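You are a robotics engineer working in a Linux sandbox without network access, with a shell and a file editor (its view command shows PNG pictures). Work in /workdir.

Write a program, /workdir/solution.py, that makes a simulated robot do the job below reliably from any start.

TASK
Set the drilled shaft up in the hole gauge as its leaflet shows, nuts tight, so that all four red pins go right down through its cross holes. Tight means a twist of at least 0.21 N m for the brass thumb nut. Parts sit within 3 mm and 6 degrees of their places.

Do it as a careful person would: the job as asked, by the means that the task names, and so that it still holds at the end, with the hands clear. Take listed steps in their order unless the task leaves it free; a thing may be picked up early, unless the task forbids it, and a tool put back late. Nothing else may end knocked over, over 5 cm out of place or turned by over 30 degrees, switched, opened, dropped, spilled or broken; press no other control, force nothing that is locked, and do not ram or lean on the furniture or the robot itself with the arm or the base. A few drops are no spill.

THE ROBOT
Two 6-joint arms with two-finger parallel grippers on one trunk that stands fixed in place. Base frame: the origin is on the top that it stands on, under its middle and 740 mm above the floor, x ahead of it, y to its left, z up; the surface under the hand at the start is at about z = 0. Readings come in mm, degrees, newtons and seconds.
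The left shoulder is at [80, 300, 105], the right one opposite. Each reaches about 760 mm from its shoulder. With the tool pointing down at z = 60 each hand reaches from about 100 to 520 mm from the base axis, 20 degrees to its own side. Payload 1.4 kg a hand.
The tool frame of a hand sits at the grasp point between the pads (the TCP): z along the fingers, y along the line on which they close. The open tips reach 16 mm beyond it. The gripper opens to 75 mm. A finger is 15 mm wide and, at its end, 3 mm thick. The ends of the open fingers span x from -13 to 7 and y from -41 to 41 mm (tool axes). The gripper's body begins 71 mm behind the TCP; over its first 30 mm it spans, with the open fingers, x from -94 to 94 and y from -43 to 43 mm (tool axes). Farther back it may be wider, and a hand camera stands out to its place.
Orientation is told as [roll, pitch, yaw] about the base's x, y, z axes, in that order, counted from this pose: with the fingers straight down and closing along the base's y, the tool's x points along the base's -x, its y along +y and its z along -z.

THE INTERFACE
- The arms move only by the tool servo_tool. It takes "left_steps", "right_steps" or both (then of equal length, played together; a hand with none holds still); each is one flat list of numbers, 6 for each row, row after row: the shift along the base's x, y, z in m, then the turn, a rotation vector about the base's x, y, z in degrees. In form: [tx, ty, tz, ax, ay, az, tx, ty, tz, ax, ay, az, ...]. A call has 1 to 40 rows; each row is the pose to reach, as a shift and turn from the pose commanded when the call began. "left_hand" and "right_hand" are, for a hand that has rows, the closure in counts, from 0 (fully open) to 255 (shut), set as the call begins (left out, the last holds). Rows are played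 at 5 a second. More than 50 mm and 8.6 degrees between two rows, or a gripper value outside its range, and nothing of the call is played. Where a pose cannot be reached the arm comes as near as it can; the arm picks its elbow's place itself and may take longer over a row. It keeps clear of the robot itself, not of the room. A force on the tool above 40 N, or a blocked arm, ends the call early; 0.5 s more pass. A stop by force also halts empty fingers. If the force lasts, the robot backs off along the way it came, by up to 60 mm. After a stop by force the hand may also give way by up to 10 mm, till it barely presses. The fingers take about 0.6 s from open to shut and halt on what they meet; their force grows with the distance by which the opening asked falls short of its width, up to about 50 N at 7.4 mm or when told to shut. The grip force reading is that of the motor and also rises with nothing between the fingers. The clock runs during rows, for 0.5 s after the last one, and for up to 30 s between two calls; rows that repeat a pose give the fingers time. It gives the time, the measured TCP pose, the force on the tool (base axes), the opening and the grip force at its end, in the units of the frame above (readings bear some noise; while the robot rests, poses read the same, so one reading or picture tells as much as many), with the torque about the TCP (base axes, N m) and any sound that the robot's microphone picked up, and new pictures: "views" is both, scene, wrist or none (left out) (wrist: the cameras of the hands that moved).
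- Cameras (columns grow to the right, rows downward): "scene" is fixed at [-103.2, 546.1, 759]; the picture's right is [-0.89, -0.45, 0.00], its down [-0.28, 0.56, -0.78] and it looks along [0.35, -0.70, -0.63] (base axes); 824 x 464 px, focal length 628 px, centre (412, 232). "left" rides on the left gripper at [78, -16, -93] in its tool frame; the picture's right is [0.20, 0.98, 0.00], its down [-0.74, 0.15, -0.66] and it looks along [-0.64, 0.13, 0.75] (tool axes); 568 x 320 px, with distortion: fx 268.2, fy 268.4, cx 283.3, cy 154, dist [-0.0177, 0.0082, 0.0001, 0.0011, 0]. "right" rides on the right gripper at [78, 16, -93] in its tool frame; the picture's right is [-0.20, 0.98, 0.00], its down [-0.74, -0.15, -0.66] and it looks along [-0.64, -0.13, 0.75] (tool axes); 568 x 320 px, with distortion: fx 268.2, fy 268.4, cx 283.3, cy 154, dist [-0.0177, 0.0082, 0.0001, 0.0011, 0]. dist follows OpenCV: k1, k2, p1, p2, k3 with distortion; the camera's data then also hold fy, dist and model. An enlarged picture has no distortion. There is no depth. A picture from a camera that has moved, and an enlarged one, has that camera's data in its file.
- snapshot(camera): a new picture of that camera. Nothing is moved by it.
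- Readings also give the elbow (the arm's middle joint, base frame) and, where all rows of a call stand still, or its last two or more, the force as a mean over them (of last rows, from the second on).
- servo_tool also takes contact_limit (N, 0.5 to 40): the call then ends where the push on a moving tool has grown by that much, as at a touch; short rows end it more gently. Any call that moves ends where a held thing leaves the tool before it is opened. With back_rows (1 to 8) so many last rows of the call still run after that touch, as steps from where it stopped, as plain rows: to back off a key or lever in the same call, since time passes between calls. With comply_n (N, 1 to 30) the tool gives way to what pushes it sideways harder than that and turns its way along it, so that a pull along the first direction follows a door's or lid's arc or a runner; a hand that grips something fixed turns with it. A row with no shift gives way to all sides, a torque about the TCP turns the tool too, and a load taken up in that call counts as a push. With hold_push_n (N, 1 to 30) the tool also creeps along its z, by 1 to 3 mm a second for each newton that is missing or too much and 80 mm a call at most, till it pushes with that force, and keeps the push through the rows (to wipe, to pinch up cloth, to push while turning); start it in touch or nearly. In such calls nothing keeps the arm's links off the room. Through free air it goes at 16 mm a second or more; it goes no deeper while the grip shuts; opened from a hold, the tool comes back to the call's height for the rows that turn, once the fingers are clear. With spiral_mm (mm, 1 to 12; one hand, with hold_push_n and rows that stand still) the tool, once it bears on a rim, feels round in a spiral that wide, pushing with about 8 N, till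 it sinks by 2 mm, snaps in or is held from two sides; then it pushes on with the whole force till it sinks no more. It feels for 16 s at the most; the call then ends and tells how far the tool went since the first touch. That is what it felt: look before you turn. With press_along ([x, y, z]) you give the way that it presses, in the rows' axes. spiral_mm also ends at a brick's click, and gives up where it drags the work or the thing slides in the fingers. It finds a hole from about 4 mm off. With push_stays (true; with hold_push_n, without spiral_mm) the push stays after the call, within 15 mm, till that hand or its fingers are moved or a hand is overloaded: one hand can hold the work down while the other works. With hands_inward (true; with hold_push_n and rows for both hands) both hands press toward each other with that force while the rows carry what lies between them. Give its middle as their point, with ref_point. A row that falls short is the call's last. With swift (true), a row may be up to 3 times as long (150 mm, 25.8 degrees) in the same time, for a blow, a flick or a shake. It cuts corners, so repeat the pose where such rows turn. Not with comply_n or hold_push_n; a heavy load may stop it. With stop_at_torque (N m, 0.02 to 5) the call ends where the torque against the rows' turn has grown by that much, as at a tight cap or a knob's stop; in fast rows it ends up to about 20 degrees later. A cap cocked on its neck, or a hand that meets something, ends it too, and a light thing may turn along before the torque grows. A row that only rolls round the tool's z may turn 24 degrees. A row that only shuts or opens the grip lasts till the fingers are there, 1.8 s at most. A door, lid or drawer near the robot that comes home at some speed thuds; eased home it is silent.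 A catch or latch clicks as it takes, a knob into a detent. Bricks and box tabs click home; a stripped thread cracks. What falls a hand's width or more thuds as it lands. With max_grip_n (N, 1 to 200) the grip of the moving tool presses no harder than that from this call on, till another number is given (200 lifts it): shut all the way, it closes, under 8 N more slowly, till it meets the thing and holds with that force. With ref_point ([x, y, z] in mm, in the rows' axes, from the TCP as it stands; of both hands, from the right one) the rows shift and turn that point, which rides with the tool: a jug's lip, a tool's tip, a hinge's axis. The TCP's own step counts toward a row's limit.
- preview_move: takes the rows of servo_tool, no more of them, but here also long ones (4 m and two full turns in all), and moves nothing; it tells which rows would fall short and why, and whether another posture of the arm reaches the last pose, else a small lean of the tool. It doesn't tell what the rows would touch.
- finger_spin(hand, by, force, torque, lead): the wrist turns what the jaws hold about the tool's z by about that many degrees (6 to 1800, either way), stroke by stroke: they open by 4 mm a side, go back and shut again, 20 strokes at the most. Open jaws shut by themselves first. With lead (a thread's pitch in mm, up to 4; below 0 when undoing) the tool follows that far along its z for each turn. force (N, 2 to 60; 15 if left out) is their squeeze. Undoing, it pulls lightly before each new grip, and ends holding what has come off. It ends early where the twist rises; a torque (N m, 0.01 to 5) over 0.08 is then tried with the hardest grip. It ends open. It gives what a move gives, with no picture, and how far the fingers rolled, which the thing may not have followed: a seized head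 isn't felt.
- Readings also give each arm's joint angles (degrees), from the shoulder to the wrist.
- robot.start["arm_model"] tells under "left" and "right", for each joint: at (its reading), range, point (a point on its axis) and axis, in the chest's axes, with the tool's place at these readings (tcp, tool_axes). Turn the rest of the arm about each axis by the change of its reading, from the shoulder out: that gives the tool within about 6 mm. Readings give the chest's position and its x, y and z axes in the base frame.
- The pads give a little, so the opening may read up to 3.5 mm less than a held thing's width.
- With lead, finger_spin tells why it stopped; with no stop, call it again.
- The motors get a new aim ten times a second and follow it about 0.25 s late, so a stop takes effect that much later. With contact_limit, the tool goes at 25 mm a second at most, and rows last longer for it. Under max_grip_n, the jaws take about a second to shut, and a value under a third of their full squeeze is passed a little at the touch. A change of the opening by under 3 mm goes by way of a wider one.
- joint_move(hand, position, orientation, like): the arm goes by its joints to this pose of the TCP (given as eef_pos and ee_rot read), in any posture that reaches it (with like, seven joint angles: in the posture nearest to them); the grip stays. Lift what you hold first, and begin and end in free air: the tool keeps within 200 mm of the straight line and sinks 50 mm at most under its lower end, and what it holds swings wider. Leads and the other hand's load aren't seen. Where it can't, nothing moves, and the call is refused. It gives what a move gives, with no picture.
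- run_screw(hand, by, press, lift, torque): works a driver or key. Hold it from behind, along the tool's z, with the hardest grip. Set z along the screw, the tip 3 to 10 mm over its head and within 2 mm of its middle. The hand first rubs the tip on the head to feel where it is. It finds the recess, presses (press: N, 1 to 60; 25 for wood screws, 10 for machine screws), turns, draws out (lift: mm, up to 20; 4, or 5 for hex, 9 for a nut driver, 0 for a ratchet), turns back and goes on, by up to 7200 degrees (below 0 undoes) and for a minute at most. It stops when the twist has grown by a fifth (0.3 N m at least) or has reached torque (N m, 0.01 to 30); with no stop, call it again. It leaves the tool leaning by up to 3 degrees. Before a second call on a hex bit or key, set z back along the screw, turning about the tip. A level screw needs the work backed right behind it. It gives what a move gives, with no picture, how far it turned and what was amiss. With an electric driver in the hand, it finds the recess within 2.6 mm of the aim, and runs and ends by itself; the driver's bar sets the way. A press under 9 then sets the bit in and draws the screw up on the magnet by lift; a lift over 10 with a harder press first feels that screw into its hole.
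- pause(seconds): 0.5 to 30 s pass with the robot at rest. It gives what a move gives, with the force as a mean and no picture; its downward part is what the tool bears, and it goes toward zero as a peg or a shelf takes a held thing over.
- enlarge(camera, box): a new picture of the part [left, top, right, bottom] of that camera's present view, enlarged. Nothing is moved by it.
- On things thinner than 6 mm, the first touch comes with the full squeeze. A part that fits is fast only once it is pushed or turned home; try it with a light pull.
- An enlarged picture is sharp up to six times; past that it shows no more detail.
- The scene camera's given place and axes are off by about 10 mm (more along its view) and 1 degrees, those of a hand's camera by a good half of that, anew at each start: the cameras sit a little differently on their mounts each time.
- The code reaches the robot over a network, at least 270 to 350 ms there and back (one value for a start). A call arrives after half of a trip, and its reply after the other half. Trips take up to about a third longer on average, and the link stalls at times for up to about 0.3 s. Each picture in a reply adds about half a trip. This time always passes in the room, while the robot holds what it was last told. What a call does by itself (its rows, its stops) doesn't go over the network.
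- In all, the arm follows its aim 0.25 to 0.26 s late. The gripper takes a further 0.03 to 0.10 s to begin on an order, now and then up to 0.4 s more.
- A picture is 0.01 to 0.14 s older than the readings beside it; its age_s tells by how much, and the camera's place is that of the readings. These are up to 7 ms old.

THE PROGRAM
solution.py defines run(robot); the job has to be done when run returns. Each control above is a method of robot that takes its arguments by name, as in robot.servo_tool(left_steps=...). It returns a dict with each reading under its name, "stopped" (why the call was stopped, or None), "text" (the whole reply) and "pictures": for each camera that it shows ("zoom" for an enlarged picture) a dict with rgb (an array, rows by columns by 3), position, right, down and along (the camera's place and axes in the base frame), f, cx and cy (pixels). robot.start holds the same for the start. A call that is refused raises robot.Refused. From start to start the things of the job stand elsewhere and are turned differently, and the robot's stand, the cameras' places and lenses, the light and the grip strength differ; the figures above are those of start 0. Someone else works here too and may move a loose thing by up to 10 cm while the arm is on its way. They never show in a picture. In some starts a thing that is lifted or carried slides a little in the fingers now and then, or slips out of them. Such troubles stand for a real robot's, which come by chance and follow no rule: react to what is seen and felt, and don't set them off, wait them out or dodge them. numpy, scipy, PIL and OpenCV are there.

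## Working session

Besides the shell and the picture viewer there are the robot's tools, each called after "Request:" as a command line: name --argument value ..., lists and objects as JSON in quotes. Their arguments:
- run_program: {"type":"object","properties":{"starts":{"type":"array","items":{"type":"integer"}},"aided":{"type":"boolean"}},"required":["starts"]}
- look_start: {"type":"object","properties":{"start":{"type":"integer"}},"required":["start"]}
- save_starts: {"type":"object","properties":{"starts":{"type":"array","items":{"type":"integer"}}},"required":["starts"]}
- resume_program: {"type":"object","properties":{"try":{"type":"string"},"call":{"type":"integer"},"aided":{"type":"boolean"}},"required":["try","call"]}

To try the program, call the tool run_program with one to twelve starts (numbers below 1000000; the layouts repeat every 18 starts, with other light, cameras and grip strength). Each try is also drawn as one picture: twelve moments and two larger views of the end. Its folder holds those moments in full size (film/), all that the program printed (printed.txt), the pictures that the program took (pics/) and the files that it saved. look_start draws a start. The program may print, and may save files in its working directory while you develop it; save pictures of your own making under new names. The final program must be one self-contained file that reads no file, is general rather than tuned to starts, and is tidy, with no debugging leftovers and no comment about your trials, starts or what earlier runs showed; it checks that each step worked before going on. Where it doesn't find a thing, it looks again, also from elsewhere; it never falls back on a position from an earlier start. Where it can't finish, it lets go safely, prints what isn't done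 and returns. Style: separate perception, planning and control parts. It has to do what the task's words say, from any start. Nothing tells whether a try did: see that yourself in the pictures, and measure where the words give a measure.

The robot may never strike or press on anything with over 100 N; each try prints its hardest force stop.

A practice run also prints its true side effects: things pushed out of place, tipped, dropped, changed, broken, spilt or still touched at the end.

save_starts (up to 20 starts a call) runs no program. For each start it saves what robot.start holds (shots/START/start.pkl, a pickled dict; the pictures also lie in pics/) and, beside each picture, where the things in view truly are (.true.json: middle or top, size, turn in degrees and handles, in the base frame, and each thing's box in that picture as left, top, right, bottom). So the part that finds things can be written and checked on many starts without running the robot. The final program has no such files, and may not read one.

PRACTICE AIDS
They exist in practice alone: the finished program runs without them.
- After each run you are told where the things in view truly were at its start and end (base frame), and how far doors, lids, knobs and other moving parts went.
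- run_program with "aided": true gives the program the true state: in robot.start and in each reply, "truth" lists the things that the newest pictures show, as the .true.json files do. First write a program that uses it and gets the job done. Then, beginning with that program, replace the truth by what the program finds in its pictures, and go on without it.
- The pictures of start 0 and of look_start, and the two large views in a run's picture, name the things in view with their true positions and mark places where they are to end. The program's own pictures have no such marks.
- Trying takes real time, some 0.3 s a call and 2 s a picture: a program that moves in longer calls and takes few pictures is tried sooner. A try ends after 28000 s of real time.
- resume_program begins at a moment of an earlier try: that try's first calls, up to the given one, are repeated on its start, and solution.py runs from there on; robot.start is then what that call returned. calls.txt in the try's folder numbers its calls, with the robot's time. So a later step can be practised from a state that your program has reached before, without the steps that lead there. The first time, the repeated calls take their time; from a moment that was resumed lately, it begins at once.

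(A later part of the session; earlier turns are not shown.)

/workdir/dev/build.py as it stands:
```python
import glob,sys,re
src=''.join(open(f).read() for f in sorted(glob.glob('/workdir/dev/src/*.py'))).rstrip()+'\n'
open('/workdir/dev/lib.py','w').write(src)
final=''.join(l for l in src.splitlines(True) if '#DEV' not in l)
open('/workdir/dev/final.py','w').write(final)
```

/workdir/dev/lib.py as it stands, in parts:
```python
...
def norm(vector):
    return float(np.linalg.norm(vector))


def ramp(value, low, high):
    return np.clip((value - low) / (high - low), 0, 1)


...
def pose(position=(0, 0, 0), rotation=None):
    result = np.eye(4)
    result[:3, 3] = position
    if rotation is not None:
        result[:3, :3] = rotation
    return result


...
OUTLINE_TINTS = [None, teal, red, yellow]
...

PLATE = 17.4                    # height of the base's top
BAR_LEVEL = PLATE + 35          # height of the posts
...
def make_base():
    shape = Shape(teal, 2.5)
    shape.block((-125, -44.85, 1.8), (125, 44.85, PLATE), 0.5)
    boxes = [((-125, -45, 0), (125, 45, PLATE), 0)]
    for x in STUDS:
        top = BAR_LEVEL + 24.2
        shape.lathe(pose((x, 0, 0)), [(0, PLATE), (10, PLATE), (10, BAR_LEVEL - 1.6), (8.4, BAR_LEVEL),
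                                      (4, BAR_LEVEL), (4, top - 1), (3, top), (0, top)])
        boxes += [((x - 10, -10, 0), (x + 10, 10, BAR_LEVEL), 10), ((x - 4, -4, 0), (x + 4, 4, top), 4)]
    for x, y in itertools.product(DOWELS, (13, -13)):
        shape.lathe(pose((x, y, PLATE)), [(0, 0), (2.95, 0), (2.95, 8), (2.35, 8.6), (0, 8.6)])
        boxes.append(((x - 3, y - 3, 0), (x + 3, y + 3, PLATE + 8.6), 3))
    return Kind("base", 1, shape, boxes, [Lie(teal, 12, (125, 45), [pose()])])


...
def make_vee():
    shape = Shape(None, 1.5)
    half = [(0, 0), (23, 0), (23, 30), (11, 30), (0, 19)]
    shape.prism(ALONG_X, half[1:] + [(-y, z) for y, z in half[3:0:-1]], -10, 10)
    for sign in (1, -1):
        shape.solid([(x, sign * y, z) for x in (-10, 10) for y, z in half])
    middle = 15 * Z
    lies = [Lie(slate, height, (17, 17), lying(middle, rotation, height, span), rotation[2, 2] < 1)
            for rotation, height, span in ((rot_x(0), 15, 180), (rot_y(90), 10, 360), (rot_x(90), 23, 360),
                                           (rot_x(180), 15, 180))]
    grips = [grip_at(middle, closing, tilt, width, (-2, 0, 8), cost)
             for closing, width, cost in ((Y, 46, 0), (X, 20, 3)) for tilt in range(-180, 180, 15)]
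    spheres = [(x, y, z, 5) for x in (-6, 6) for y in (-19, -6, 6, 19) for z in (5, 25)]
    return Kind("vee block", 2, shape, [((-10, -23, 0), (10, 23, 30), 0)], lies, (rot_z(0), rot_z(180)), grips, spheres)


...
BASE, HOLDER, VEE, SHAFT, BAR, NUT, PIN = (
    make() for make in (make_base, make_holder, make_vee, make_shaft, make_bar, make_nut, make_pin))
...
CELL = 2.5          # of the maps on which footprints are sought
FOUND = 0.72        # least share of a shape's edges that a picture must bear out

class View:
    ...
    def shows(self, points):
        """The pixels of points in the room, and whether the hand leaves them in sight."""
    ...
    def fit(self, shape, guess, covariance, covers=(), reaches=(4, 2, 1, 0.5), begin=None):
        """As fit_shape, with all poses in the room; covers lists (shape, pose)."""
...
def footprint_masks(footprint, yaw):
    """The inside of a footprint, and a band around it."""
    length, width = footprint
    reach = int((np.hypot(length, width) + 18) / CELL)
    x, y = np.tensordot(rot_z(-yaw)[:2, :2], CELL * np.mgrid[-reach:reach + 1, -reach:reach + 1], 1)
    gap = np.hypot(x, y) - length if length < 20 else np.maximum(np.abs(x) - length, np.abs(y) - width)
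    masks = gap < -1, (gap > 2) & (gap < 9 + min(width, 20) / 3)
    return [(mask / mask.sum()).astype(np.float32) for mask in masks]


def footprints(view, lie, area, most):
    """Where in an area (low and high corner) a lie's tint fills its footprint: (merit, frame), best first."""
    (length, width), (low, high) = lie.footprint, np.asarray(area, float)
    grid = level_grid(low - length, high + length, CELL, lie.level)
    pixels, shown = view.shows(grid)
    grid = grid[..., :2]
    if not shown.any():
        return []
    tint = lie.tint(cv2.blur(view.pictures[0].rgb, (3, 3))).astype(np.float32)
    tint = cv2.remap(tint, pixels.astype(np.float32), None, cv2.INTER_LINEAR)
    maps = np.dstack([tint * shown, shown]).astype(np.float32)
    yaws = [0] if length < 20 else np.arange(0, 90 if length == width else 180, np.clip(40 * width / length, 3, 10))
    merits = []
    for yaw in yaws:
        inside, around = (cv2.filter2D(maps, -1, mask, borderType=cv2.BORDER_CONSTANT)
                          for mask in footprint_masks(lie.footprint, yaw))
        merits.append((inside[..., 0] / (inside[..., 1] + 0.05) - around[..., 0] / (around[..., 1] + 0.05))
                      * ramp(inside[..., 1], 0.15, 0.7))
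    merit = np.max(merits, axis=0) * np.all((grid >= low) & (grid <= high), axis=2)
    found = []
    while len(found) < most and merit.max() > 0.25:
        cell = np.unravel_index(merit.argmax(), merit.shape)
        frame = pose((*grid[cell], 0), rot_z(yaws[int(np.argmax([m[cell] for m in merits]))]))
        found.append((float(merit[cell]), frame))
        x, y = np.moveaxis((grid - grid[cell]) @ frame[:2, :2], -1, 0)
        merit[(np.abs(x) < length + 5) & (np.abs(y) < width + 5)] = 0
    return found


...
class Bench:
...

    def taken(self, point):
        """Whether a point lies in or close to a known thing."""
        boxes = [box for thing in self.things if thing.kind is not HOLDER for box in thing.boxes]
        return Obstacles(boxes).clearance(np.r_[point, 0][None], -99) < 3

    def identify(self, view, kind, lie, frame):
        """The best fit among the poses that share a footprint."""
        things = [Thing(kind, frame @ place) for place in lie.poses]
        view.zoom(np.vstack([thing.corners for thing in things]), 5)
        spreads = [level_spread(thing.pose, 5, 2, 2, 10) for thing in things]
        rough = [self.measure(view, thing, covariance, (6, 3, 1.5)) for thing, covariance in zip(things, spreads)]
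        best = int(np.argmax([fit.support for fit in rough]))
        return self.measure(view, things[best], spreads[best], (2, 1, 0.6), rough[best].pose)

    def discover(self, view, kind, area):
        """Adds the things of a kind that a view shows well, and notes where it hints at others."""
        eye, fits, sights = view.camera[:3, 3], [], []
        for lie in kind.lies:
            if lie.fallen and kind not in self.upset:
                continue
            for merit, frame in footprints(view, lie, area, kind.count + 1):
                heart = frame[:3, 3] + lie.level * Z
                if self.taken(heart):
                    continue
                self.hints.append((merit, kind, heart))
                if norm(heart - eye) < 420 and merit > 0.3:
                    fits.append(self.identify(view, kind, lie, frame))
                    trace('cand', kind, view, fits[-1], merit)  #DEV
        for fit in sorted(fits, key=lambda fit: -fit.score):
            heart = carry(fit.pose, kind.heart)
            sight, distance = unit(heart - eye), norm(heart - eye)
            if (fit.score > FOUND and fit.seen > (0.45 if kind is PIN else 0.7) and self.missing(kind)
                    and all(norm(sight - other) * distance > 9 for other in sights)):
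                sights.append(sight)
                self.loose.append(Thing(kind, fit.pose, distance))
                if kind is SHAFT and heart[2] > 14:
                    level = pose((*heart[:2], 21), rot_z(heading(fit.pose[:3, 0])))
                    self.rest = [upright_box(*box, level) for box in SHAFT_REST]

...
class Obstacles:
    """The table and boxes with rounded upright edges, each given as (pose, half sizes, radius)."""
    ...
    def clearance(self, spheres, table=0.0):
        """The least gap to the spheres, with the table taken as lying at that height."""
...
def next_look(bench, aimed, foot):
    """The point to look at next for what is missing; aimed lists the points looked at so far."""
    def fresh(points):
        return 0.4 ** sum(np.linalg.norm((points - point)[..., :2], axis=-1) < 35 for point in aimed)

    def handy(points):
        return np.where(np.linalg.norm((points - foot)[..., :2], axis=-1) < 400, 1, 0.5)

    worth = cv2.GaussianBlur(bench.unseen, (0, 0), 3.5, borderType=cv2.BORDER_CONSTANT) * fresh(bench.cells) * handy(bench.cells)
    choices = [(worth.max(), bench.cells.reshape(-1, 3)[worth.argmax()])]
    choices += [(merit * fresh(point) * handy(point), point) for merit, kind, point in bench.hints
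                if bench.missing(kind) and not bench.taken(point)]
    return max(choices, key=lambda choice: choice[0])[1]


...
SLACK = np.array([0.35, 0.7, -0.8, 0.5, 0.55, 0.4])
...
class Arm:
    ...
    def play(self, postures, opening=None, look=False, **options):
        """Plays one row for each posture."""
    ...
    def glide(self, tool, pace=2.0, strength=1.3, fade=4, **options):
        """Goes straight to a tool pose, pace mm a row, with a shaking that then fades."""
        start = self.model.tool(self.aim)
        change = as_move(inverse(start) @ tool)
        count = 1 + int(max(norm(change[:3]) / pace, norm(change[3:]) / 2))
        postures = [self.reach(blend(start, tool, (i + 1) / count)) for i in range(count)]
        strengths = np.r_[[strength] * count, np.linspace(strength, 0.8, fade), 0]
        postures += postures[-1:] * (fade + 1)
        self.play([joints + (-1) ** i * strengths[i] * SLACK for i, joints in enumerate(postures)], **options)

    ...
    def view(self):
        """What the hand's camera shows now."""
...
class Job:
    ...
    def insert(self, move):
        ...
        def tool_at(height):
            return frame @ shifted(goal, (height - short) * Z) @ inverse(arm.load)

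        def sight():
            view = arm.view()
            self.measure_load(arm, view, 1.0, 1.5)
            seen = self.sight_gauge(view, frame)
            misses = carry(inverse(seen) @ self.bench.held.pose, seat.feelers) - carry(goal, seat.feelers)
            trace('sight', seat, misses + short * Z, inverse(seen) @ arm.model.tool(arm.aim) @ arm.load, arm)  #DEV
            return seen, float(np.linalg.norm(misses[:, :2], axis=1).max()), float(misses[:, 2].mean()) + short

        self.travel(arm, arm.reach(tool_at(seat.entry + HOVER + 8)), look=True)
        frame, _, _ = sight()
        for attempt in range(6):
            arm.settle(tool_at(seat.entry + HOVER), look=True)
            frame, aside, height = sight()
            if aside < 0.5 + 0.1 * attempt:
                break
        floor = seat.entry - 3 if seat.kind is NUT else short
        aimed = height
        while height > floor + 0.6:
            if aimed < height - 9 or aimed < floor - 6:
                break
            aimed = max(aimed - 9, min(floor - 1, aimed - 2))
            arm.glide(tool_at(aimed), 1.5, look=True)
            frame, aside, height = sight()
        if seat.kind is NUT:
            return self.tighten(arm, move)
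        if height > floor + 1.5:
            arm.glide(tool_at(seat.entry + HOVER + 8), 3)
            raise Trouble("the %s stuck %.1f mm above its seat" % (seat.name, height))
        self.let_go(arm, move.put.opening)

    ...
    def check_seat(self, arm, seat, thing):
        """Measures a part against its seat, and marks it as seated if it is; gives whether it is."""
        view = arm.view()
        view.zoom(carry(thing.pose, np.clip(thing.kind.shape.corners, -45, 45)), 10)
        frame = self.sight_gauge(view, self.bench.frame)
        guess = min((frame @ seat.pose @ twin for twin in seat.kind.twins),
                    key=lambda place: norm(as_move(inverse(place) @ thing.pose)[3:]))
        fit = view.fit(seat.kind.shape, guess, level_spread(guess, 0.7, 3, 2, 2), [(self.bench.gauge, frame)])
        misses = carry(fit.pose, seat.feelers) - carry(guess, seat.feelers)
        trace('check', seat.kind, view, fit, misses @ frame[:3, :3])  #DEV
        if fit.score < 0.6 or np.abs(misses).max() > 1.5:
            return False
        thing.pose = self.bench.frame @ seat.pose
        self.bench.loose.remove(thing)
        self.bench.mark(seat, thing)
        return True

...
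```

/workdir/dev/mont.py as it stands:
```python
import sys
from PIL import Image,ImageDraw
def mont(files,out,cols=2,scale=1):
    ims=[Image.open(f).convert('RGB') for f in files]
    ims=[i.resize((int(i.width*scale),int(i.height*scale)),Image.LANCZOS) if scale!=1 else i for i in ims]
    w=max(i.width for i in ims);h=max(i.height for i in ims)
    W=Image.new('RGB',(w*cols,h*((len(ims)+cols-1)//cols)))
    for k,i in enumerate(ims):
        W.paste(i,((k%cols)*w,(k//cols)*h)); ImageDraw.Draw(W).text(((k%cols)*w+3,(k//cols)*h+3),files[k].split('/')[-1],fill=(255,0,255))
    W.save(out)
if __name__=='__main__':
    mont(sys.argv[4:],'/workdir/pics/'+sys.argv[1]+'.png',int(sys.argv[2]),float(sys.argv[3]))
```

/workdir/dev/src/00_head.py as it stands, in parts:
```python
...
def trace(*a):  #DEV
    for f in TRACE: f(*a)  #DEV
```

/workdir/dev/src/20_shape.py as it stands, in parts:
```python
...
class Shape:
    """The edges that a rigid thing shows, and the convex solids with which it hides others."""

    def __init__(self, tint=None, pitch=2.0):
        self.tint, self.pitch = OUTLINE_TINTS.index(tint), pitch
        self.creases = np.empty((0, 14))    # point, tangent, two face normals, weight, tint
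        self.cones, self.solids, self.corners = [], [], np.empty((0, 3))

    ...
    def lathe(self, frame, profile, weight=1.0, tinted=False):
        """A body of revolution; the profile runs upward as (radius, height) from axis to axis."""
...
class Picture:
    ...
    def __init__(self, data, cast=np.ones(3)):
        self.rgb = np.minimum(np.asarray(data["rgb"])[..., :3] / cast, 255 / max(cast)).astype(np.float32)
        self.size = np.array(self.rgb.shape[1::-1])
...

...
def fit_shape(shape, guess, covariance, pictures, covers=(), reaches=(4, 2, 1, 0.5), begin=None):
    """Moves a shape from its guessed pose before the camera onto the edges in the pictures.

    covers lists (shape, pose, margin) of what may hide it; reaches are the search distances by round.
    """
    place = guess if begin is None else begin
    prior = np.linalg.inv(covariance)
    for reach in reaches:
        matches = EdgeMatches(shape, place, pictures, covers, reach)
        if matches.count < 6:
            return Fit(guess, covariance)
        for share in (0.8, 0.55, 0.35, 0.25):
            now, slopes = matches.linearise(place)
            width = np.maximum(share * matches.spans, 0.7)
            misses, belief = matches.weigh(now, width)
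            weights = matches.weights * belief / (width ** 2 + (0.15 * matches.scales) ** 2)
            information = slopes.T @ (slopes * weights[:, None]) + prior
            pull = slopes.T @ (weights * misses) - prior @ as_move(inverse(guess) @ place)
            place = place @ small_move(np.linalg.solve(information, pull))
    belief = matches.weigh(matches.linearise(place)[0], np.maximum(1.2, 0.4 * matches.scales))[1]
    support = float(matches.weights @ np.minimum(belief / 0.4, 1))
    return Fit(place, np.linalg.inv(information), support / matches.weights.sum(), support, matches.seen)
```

View /workdir/pics/a.png

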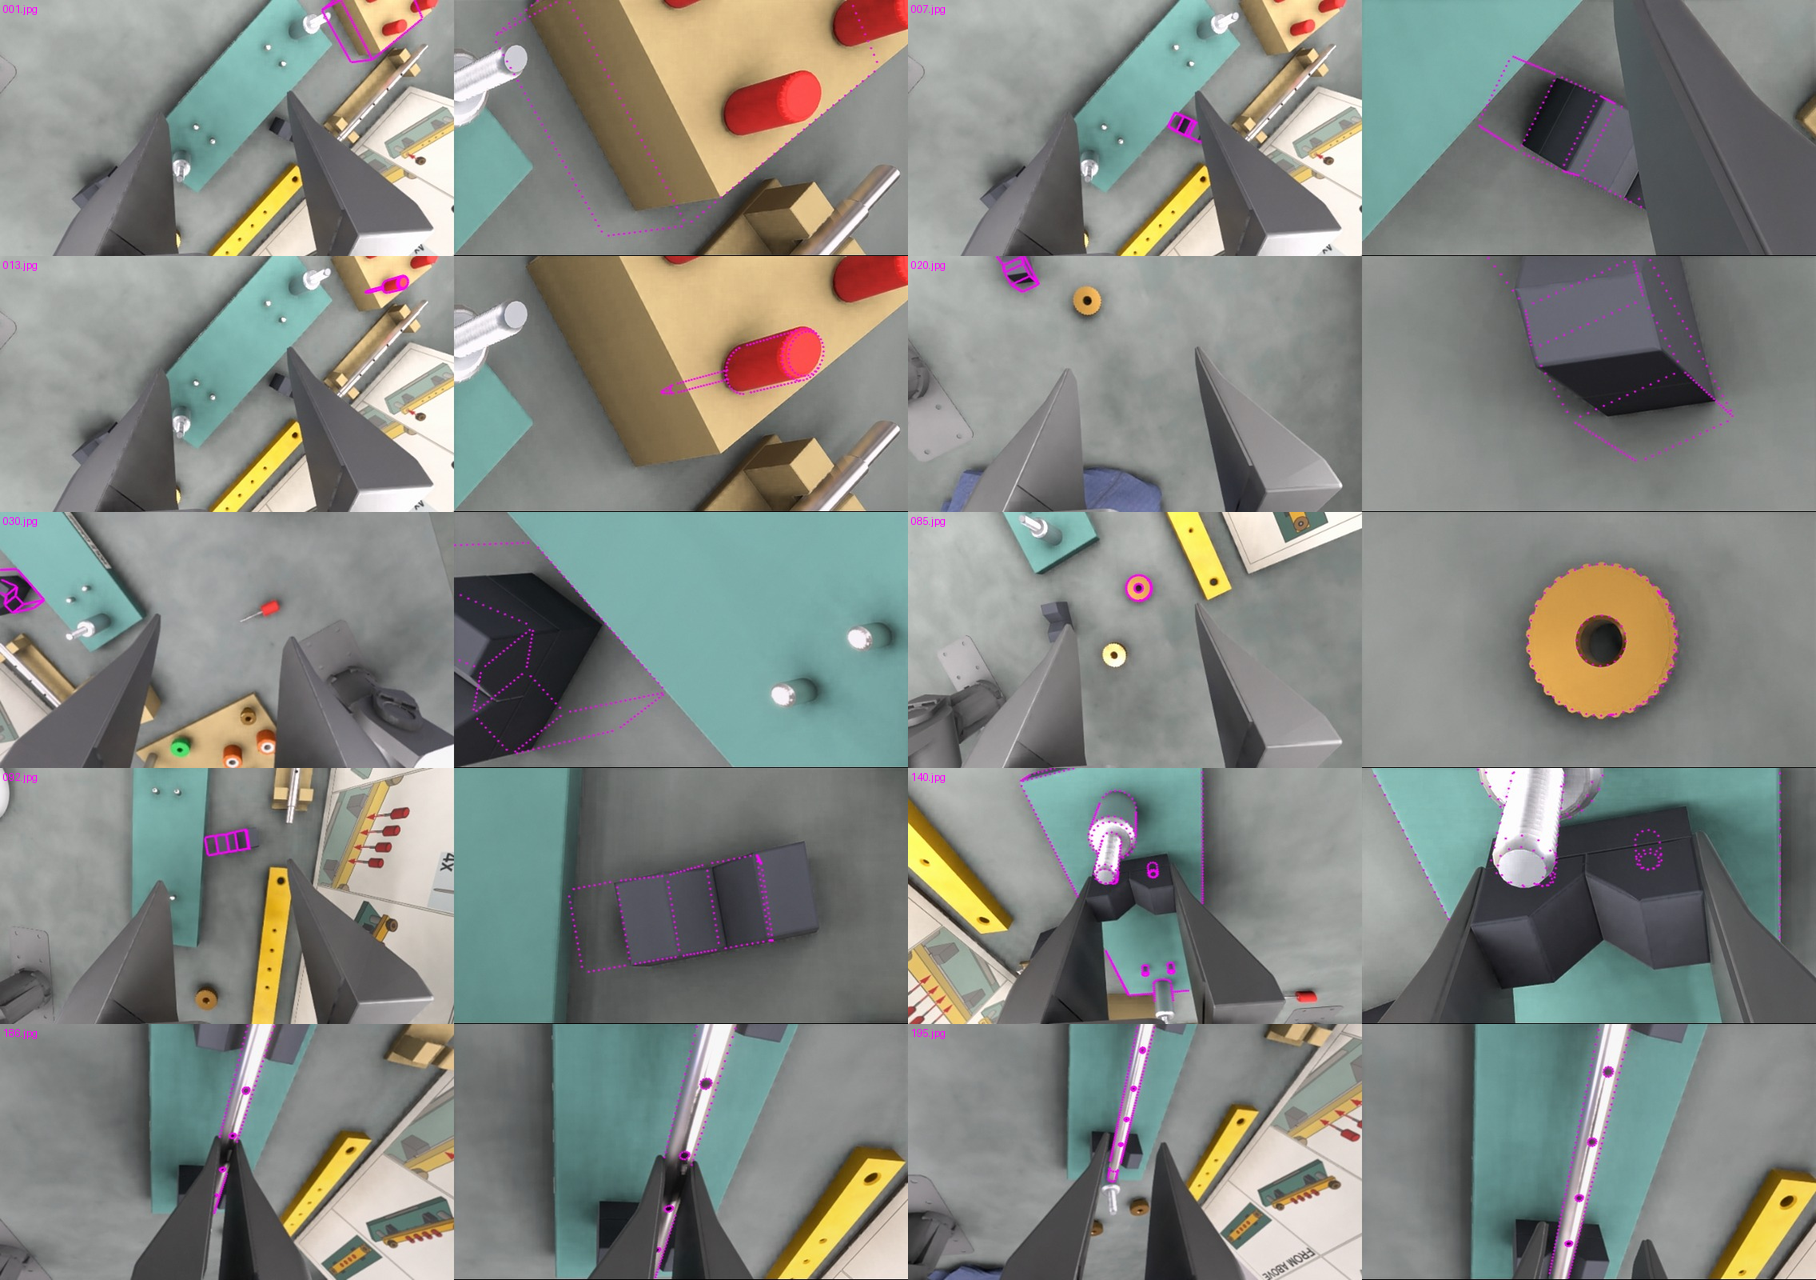

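```bash
cd /workdir/dev; cat > ed.py <<'E'
import glob
def sub(old,new,count=1):
    hits=[f for f in glob.glob('/workdir/dev/src/*.py') if old in open(f).read()]
    assert len(hits)==1,(hits,old)
    s=open(hits[0]).read();assert count==0 or s.count(old)==count,(s.count(old),old)
    open(hits[0],'w').write(s.replace(old,new))
def between(a,b,new):
    hits=[f for f in glob.glob('/workdir/dev/src/*.py') if a in open(f).read()]
    assert len(hits)==1,(hits,a)
    s=open(hits[0]).read();assert s.count(a)==1,a;i=s.index(a);j=s.index(b,i+len(a)) if b else len(s)
    open(hits[0],'w').write(s[:i]+new+s[j:])
E
python3 - <<'E'
from ed import *
sub("PLATE = 17.4 ","PLATE = 18.0 ");sub("(-125, -44.85, 1.8)","(-125, -44.85, 2.4)")
sub("slate, height, (17, 17)","slate, height, (27, 27)")
sub("    def __init__(self, tint=None, pitch=2.0):\n        self.tint, self.pitch = OUTLINE_TINTS.index(tint), pitch","    def __init__(self, tint=None, pitch=2.0, roughness=0.4):\n        self.tint, self.pitch, self.roughness = OUTLINE_TINTS.index(tint), pitch, roughness")
sub("np.maximum(1.2, 0.4 * matches.scales)","np.maximum(1.2, shape.roughness * matches.scales)")
sub("    shape = Shape(None, 1.5)\n    shape.lathe(pose(), [(0, 7)","    shape = Shape(None, 1.5, 0.8)\n    shape.lathe(pose(), [(0, 7)")
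sub('''    gap = np.hypot(x, y) - length if length < 20 else np.maximum(np.abs(x) - length, np.abs(y) - width)
    masks = gap < -1, (gap > 2) & (gap < 9 + min(width, 20) / 3)''','''    gap = np.hypot(x, y) - length if length < ROUND else np.maximum(np.abs(x) - length, np.abs(y) - width)
    masks = ramp(-gap, 0, width / 2), (gap > 2) & (gap < 9 + min(width, 20) / 3)''')
sub("yaws = [0] if length < 20 else","yaws = [0] if length < ROUND else")
sub("FOUND = 0.72 ","ROUND = 30          # footprints shorter than this are taken as discs\nFOUND = 0.72 ")
between("    def taken(self, point):","    def identify",'''    def taken(self, point, kind):
        """Whether a point lies in or close to a known thing, other than what a kind is kept in."""
        boxes = [box for thing in self.things if (thing.kind, kind) != (HOLDER, PIN) for box in thing.boxes]
        return Obstacles(boxes + self.rest * (kind is not SHAFT)).clearance(np.r_[point, 0][None], -99) < 5

''')
sub("not bench.taken(point)]","not bench.taken(point, kind)]")
between("                if self.taken(heart):","        for fit in sorted(fits",'''                if self.taken(heart, kind):
                    continue
                outline = heart + 0.8 * np.array([(1, 0), (-1, 0), (0, 1), (0, -1)]) * lie.footprint @ frame[:3, :2].T
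                if norm(heart - eye) < 400 and merit > 0.35 and view.shows(outline)[1].all():
                    fits.append(self.identify(view, kind, lie, frame))
                    trace('cand', kind, view, fits[-1], merit)  #DEV
                    merit *= fits[-1].score
                self.hints.append((merit, kind, heart))
''')
sub("self.play([joints + (-1) ** i * strengths[i] * SLACK for i, joints in enumerate(postures)], **options)","signs = (-1) ** np.arange(len(postures))[::-1]\n        self.play(list(postures + np.outer(signs * strengths, SLACK)), **options)")
between("        aimed = height\n","        if seat.kind is NUT:",'''        aimed, press = height, 1.5 if seat.kind is NUT else 3
        while aimed > floor - press or (height > floor + 1.3 and aimed > floor - 8):
            if aimed < height - 9:
                break
            aimed = max(aimed - 10, min(floor - press, aimed - 2.5))
            arm.glide(tool_at(aimed), 1.5, look=True)
            frame, aside, height = sight()
''')
sub("if height > floor + 1.5:","if height > floor + 2:")
sub("if fit.score < 0.6 or np.abs(misses).max() > 1.5:","if fit.score < 0.6 or np.any(np.abs(misses) > (1.4, 1.4, 2.4)):")
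E
python3 build.py; python3 -c "import harness"
cat > lg.sh <<'E'
#!/bin/bash
# usage: lg.sh run start [pattern]
grep -E "${3:-MOVE|sight|check|spin|STOP|EXC|Trouble|Error|END|route|gripped}" /workdir/runs/$1_start$2/log.txt | cut -c1-${W:-190}
E
chmod +x lg.sh
```

```text
(no output)
```

Request:
run_program --starts '[4,0,12]'

```text
start 4: the program ran to its end; ended at 831 s after 237 calls; force stops 0; side effects: none; picture: runs/011_start4/film.png
truly, at the start (base frame, mm): vee block middle [372.0, -48.0, 15.0], turned 106.0 degrees; vee block middle [239.0, -249.0, 15.0], turned -15.0 degrees; drilled shaft middle [427.0, 65.0, 21.0], turned -90.0 degrees; gauge bar middle [427.0, -190.0, 6.0], turned -90.0 degrees; check pin middle [117.0, 136.0, 7.0], turned -96.0 degrees; check pin middle [369.0, 157.0, 30.0], turned 81.0 degrees; check pin middle [319.0, 120.0, 30.0], turned 81.0 degrees; check pin middle [363.0, 114.0, 30.0], turned 81.0 degrees; brass thumb nut middle [348.0, -259.0, 8.0], turned 134.0 degrees; brass thumb nut middle [284.0, -318.0, 8.0], turned -166.0 degrees; long pillar middle [382.0, 256.0, 52.0], turned 90.0 degrees; roller shaft middle [382.0, 368.0, 75.0], turned 90.0 degrees; thumb nut middle [322.0, 256.0, 16.0], turned 90.0 degrees; toothed pulley middle [322.0, 368.0, 15.0], turned 90.0 degrees; kitting board middle [292.0, 312.0, 17.0], turned -90.0 degrees; feed roller middle [262.0, 312.0, 19.0], turned 90.0 degrees
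truly, at the end (base frame, mm): vee block middle [287.0, 1.0, 33.0], turned 90.0 degrees; vee block middle [287.0, -121.0, 33.0], turned 90.0 degrees; drilled shaft middle [287.0, -60.0, 44.0], turned 90.0 degrees; gauge bar middle [286.0, -60.0, 59.0], turned -90.0 degrees; check pin middle [117.0, 136.0, 7.0], turned -96.0 degrees; brass thumb nut middle [348.0, -259.0, 8.0], turned 134.0 degrees; brass thumb nut middle [286.0, -161.0, 79.0], turned 35.0 degrees; hole gauge base middle [286.0, -60.0, 39.0], turned -90.0 degrees; feed unit base middle [261.0, 510.0, 63.0], turned -90.0 degrees; roller shaft middle [382.0, 368.0, 75.0], turned 90.0 degrees; short sleeve middle [262.0, 368.0, 23.0], turned 90.0 degrees; toothed pulley middle [322.0, 368.0, 15.0], turned 90.0 degrees; bronze bush middle [202.0, 368.0, 17.0], turned 90.0 degrees; top plate middle [381.0, 510.0, 5.0], turned -90.0 degrees; feed roller middle [262.0, 312.0, 19.0], turned 90.0 degrees; kitting board middle [292.0, 312.0, 17.0], turned -90.0 degrees
EXC Refused('row 1 steps farther than a row can; nothing moved')
seated 4 clock 830.3

start 0: the program ran to its end; ended at 315 s after 128 calls; force stops 0; side effects: none; picture: runs/011_start0/film.png
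truly, at the start (base frame, mm): vee block middle [157.0, -589.0, 15.0], turned -4.0 degrees; vee block middle [190.0, -242.0, 15.0], turned -93.0 degrees; drilled shaft middle [424.0, -240.0, 21.0], turned -82.0 degrees; gauge bar middle [404.0, -483.0, 6.0], turned -99.0 degrees; check pin middle [225.0, -142.0, 7.0], turned 175.0 degrees; check pin middle [372.0, -124.0, 7.0], turned -177.0 degrees; check pin middle [276.0, -177.0, 30.0], turned 96.0 degrees; check pin middle [372.0, -155.0, 7.0], turned 88.0 degrees; brass thumb nut middle [296.0, -565.0, 8.0], turned 57.0 degrees; brass thumb nut middle [350.0, -641.0, 8.0], turned 47.0 degrees; roller shaft middle [382.0, 352.0, 75.0], turned 90.0 degrees; single shaft rest middle [424.0, -240.0, 12.0], turned -82.0 degrees; toothed pulley middle [322.0, 352.0, 15.0], turned 90.0 degrees; top plate middle [382.0, 210.0, 5.0], turned -90.0 degrees; hole gauge base middle [287.0, -360.0, 39.0], turned -90.0 degrees; long pillar middle [382.0, 464.0, 52.0], turned 90.0 degrees
truly, at the end (base frame, mm): vee block middle [287.0, -421.0, 33.0], turned -90.0 degrees; vee block middle [287.0, -299.0, 33.0], turned -90.0 degrees; drilled shaft middle [287.0, -361.0, 44.0], turned 90.0 degrees; gauge bar middle [404.0, -483.0, 6.0], turned -99.0 degrees; check pin middle [225.0, -142.0, 7.0], turned 175.0 degrees; check pin middle [372.0, -124.0, 7.0], turned -177.0 degrees; check pin middle [276.0, -177.0, 30.0], turned 96.0 degrees; check pin middle [372.0, -155.0, 7.0], turned 88.0 degrees; brass thumb nut middle [296.0, -565.0, 8.0], turned 57.0 degrees; hole gauge base middle [287.0, -360.0, 39.0], turned -90.0 degrees; thumb nut middle [322.0, 464.0, 16.0], turned 90.0 degrees; long pillar middle [382.0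, 464.0, 52.0], turned 90.0 degrees; kitting board middle [292.0, 408.0, 17.0], turned -90.0 degrees; roller shaft middle [382.0, 352.0, 75.0], turned 90.0 degrees; single shaft rest middle [423.0, -241.0, 12.0], turned -82.0 degrees; pin holder middle [296.0, -153.0, 18.0], turned -84.0 degrees
EXC Trouble('no way to bring in the bar')
seated 3 clock 314.0

start 12: the program ran to its end; ended at 398 s after 157 calls; force stops 0; side effects: none; picture: runs/011_start12/film.png
truly, at the start (base frame, mm): vee block middle [189.0, -52.0, 15.0], turned -35.0 degrees; vee block middle [181.0, -184.0, 15.0], turned -9.0 degrees; drilled shaft middle [427.0, 120.0, 21.0], turned -91.0 degrees; gauge bar middle [421.0, -112.0, 6.0], turned -88.0 degrees; check pin middle [161.0, 227.0, 7.0], turned -25.0 degrees; check pin middle [352.0, 238.0, 30.0], turned 90.0 degrees; check pin middle [307.0, 194.0, 30.0], turned 90.0 degrees; check pin middle [359.0, 156.0, 7.0], turned -87.0 degrees; brass thumb nut middle [350.0, -234.0, 8.0], turned 46.0 degrees; brass thumb nut middle [335.0, -170.0, 8.0], turned -95.0 degrees; long pillar middle [382.0, 306.0, 52.0], turned 90.0 degrees; thumb nut middle [322.0, 306.0, 16.0], turned 90.0 degrees; roller shaft middle [382.0, 418.0, 75.0], turned 90.0 degrees; pin holder middle [330.0, 216.0, 18.0], turned -90.0 degrees; kitting board middle [292.0, 362.0, 17.0], turned -90.0 degrees; toothed pulley middle [322.0, 418.0, 15.0], turned 90.0 degrees
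truly, at the end (base frame, mm): vee block middle [286.0, 51.0, 33.0], turned -90.0 degrees; vee block middle [287.0, -71.0, 33.0], turned 90.0 degrees; drilled shaft middle [287.0, -11.0, 44.0], turned -90.0 degrees; gauge bar middle [432.0, -108.0, 6.0], turned -94.0 degrees; check pin middle [161.0, 227.0, 7.0], turned -25.0 degrees; check pin middle [352.0, 238.0, 30.0], turned 90.0 degrees; check pin middle [307.0, 194.0, 30.0], turned 90.0 degrees; check pin middle [359.0, 156.0, 7.0], turned -87.0 degrees; brass thumb nut middle [350.0, -234.0, 8.0], turned 46.0 degrees; brass thumb nut middle [335.0, -170.0, 8.0], turned -95.0 degrees; roller shaft middle [382.0, 418.0, 75.0], turned 90.0 degrees; short sleeve middle [262.0, 418.0, 23.0], turned 90.0 degrees; toothed pulley middle [322.0, 418.0, 15.0], turned 90.0 degrees; bronze bush middle [202.0, 418.0, 17.0], turned 90.0 degrees; feed roller middle [262.0, 362.0, 19.0], turned 90.0 degrees; kitting board middle [292.0, 362.0, 17.0], turned -90.0 degrees
EXC Trouble('the right arm was stopped: stopped in row 9 (right hand): the held thing left the tool; the commanded pose is now the measured one')
seated 3 clock 398.1
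```

```bash
cd /workdir/dev; W=420 ./lg.sh 011 4 | sed -n '/MOVE.*bar/,$p' | cut -c1-420; echo; ./lg.sh 011 12 "MOVE|STOP|grip|load|confirm bar" | sed -n '/MOVE.*bar/,$p'; for s in 4 0 12; do grep -c search ../runs/011_start$s/log.txt; done
```

```text
 512 MOVE call 179 real 396 bar right c12 from [ 423. -189.    1.] tilt 1>0 open 48>48 w28 
 542 gripped 27.8 28
 551   sight bar [[0.2, -0.3, 33.5], [0.2, 0.5, 33.0]] cmd [1.2, -0.1, 36.9] F [1.3, 2.2, -1.6] w 27.8
 555   sight bar [[-0.6, -2.1, 24.9], [-0.6, -1.5, 24.9]] cmd [-0.6, -1.5, 25.7] F [-0.1, -0.3, -3.1] w 27.8
 559   sight bar [[-0.8, -1.2, 28.8], [-0.8, -1.3, 29.3]] cmd [-0.8, -1.1, 29.1] F [-1.0, -1.2, -2.6] w 27.8
 563   sight bar [[1.0, 1.0, 27.6], [0.9, 0.6, 28.9]] cmd [0.7, 0.8, 28.4] F [-1.1, -0.8, -3.1] w 27.8
 567   sight bar [[-0.2, 0.1, 29.7], [-0.2, -0.2, 29.5]] cmd [-0.1, -0.0, 29.6] F [-1.0, -1.0, -2.3] w 27.8
 571   sight bar [[0.0, -0.0, 21.8], [0.0, -0.8, 22.1]] cmd [-0.2, -1.1, 19.8] F [1.3, 1.7, -0.9] w 27.8
 575   sight bar [[-0.3, -0.9, 10.4], [-0.3, -0.4, 10.0]] cmd [-0.5, -0.5, 9.0] F [-1.1, -0.8, -2.2] w 27.8
 580   sight bar [[-0.1, -0.1, 2.1], [-0.1, -0.0, 1.7]] cmd [-0.4, 0.5, -0.1] F [-2.5, -2.6, -3.0] w 27.8
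 583   sight bar [[0.1, 0.1, 0.6], [0.1, 0.1, 0.2]] cmd [1.5, 0.9, -2.6] F [1.0, -0.7, -0.5] w 27.8
 591     check bar s0.89 v0.71  [[-0.1, 0.2, 0.7], [-0.1, 0.0, 0.3]] #139
 591 MOVE call 211 real 446 thumb nut 1 right c5 from [ 280. -317.    1.] tilt 1>0 open 50>50 w30 
 609 gripped 28.3 29.5
 618   sight thumb nut 1 [[2.6, 0.4, 25.5], [2.8, 0.3, 25.5]] cmd [1.6, 0.1, 25.4] F [-1.0, -0.7, -0.8] w 28.3
 622   sight thumb nut 1 [[-0.5, 0.1, 16.7], [-0.4, 0.2, 16.7]] cmd [-0.6, 0.0, 16.7] F [-1.2, -0.2, -0.9] w 28.3
 626   sight thumb nut 1 [[-0.6, 1.3, 13.5], [-0.5, 1.1, 13.5]] cmd [0.6, 0.4, 8.0] F [0.6, -1.2, 2.0] w 28.3
 629   sight thumb nut 1 [[-0.5, 1.2, 13.5], [-0.4, 1.0, 13.5]] cmd [0.3, 0.0, 5.4] F [1.8, 1.5, 5.6] w 28.3
 633   sight thumb nut 1 [[-0.4, 1.2, 13.6], [-0.3, 0.8, 13.6]] cmd [-0.4, -0.3, 2.9] F [-0.2, -0.1, 5.6] w 28.3
 698 spin {'by': 900, 'force': 15, 'torque': 0.35, 'lead': 1.25} | None | ['fingers rolled: 438.0', 'strokes: 4'] [286.0, -164.7, 82.8] [ 21.   0. 114.  66.  89.  82.] 75.1
 761 spin {'by': 900, 'force': 15, 'torque': 0.35, 'lead': 1.25} | the grip shut on nothing | ['fingers rolled: 0.0', 'strokes: 1', 'stopped: the grip shut on nothing'] [283.9, -163.9, 80.2] [ 36.   7. 107.  66.  88. -41.] 30.3
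 763 spin {'by': 900, 'force': 15, 'torque': 0.35, 'lead': 1.25} | the jaws are shut, and hold nothing | ['fingers rolled: 0.0', 'strokes: 0', 'stopped: the jaws are shut, and hold nothing'] [284.4, -160.5, 80.2] [ 37.   7. 107.  66.  88. -41.] 29.3
 766 spin {'by': 900, 'force': 15, 'torque': 0.35, 'lead': 1.25} | the jaws are shut, and hold nothing | ['fingers rolled: 0.0', 'strokes: 0', 'stopped: the jaws are shut, and hold nothing'] [284.4, -160.4, 80.2] [ 37.   7. 107.  66.  88. -41.] 29.2
 768 spin {'by': 900, 'force': 15, 'torque': 0.35, 'lead': 1.25} | the jaws are shut, and hold nothing | ['fingers rolled: 0.0', 'strokes: 0', 'stopped: the jaws are shut, and hold nothing'] [284.3, -160.4, 80.3] [ 37.   6. 108.  65.  88. -41.] 29.0
 830 spin {'by': 900, 'force': 15, 'torque': 0.35, 'lead': 1.25} | None | ['fingers rolled: 152.0', 'strokes: 4'] [283.8, -163.0, 71.4] [ 22.  -5. 122.  63.  89. 117.] 75.0
 830 EXC ^^^^^^^^^^^^^^^^^^^^^^^^^^^^^^^^^^^^^^^^^^^^^^^^^^^^^
 830 END real 653 cpu 48

 362 MOVE call 146 real 291 bar right c69 from [ 409. -116.   -1.] tilt 9>10 open 40>48 w28 relay [ 275. -441.    0.]
 376     confirm bar s0.85 v0.73 [410.7, -113.3, -0.5] 182.7 #96
 384     at grip bar s0.75 v0.64  [0.7, 0.1, 1.9] #97
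 387     at grip bar s0.75 v0.65  [1.6, 0.3, 2.1] #98
 390     at grip bar s0.76 v0.64  [0.4, 0.8, 1.9] #99
 392 gripped 27.8 28
 395     load bar s0.88 v0.40  [0.2, -0.3, -0.2, -1.2, 0.3, 0.0] #100
 398 STOP right stopped in row 9 (right hand): the held thing left the tool; the commanded pose is now the measured one 0.0 [415.1, -131.4, 126.7]
    arm.follow(legs, 40 if arm.load is None else 25, **options)
18
11
14
```

```bash
cd /workdir/dev; grep -E "at grip|gripped" ../runs/011_start4/log.txt ../runs/011_start0/log.txt -h | cut -c1-100; grep -A12 "MOVE.*thumb" ../runs/011_start4/log.txt | grep -E "gauge|load" ; grep -B2 -A0 "629   sight" ../runs/011_start4/log.txt; cd ../runs/011_start4/ov; python3 /workdir/dev/mont.py a 1 1.2 146.jpg 150.jpg 149.jpg
```

```text
 264     at grip vee block s0.93 v1.00  [0.1, -0.1, -0.7] #53
 267 gripped 46.0 46
 318     at grip vee block s0.91 v1.00  [-1.0, 0.3, 1.6] #70
 321     at grip vee block s0.91 v1.00  [0.2, 0.6, 0.6] #71
 324 gripped 46.0 46
 380     at grip shaft s0.38 v0.89  [-0.5, -0.2, 3.7] #85
 383     at grip shaft s0.40 v0.88  [0.4, -0.4, 3.7] #86
 386     at grip shaft s0.41 v0.88  [0.2, -0.7, 3.5] #87
 388 gripped 9.4 10
 465     at grip shaft s0.89 v0.89  [-1.1, 0.2, 1.3] #95
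 467 gripped 9.3 10
 534     at grip bar s0.85 v0.74  [1.3, 0.3, 1.8] #116
 537     at grip bar s0.87 v0.76  [-0.3, -2.0, -0.6] #117
 540     at grip bar s0.83 v0.75  [-0.3, 0.3, 1.3] #118
 542 gripped 27.8 28
 606     at grip thumb nut s1.00 v1.00  [1.1, -0.4, 1.1] #141
 609 gripped 28.3 29.5
 157     at grip vee block s0.92 v1.00  [-0.7, 0.5, 0.2] #41
 160 gripped 46.0 46
 219     at grip vee block s0.97 v1.00  [-1.1, -0.7, 0.6] #60
 222 gripped 45.5 46
 270     at grip shaft s0.96 v0.86  [-0.1, -0.3, 2.1] #77
 273     at grip shaft s0.95 v0.87  [-0.6, -0.3, 0.2] #78
 275 gripped 9.3 10
 612     load thumb nut s0.98 v0.74  [0.4, -0.1, -0.5, 0.2, -1.0, -0.0] #142
 618     load thumb nut s1.00 v0.75  [0.5, -0.1, -0.3, 0.0, -0.0, -0.0] #143
 618     gauge  s0.95 v0.52  [-0.7, -0.4, -0.3, -0.1, -0.3, 0.0] #144
 622     load thumb nut s1.00 v0.75  [0.1, 0.1, -0.1, 0.1, 0.1, 0.0] #145
 622     gauge  s0.95 v0.47  [1.0, 0.8, 0.5, 0.0, 0.1, -0.3] #146
 626     load thumb nut s1.00 v0.75  [0.1, 0.0, -0.1, -0.0, 0.0, 0.0] #147
 626     gauge  s0.95 v0.48  [-0.5, -0.5, -0.3, 0.0, -0.0, 0.1] #148
 629     load thumb nut s1.00 v0.75  [0.0, 0.0, -0.1, -0.1, 0.1, 0.0] #149
 629     gauge  s0.94 v0.48  [-0.4, -0.2, 0.1, -0.1, 0.1, 0.1] #150
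 629   sight thumb nut 1 [[-0.5, 1.2, 13.5], [-0.4, 1.0, 13.5]] cmd [0.3, 0.0, 5.4] F [1.8, 1.5, 5.6] w 28.3
```

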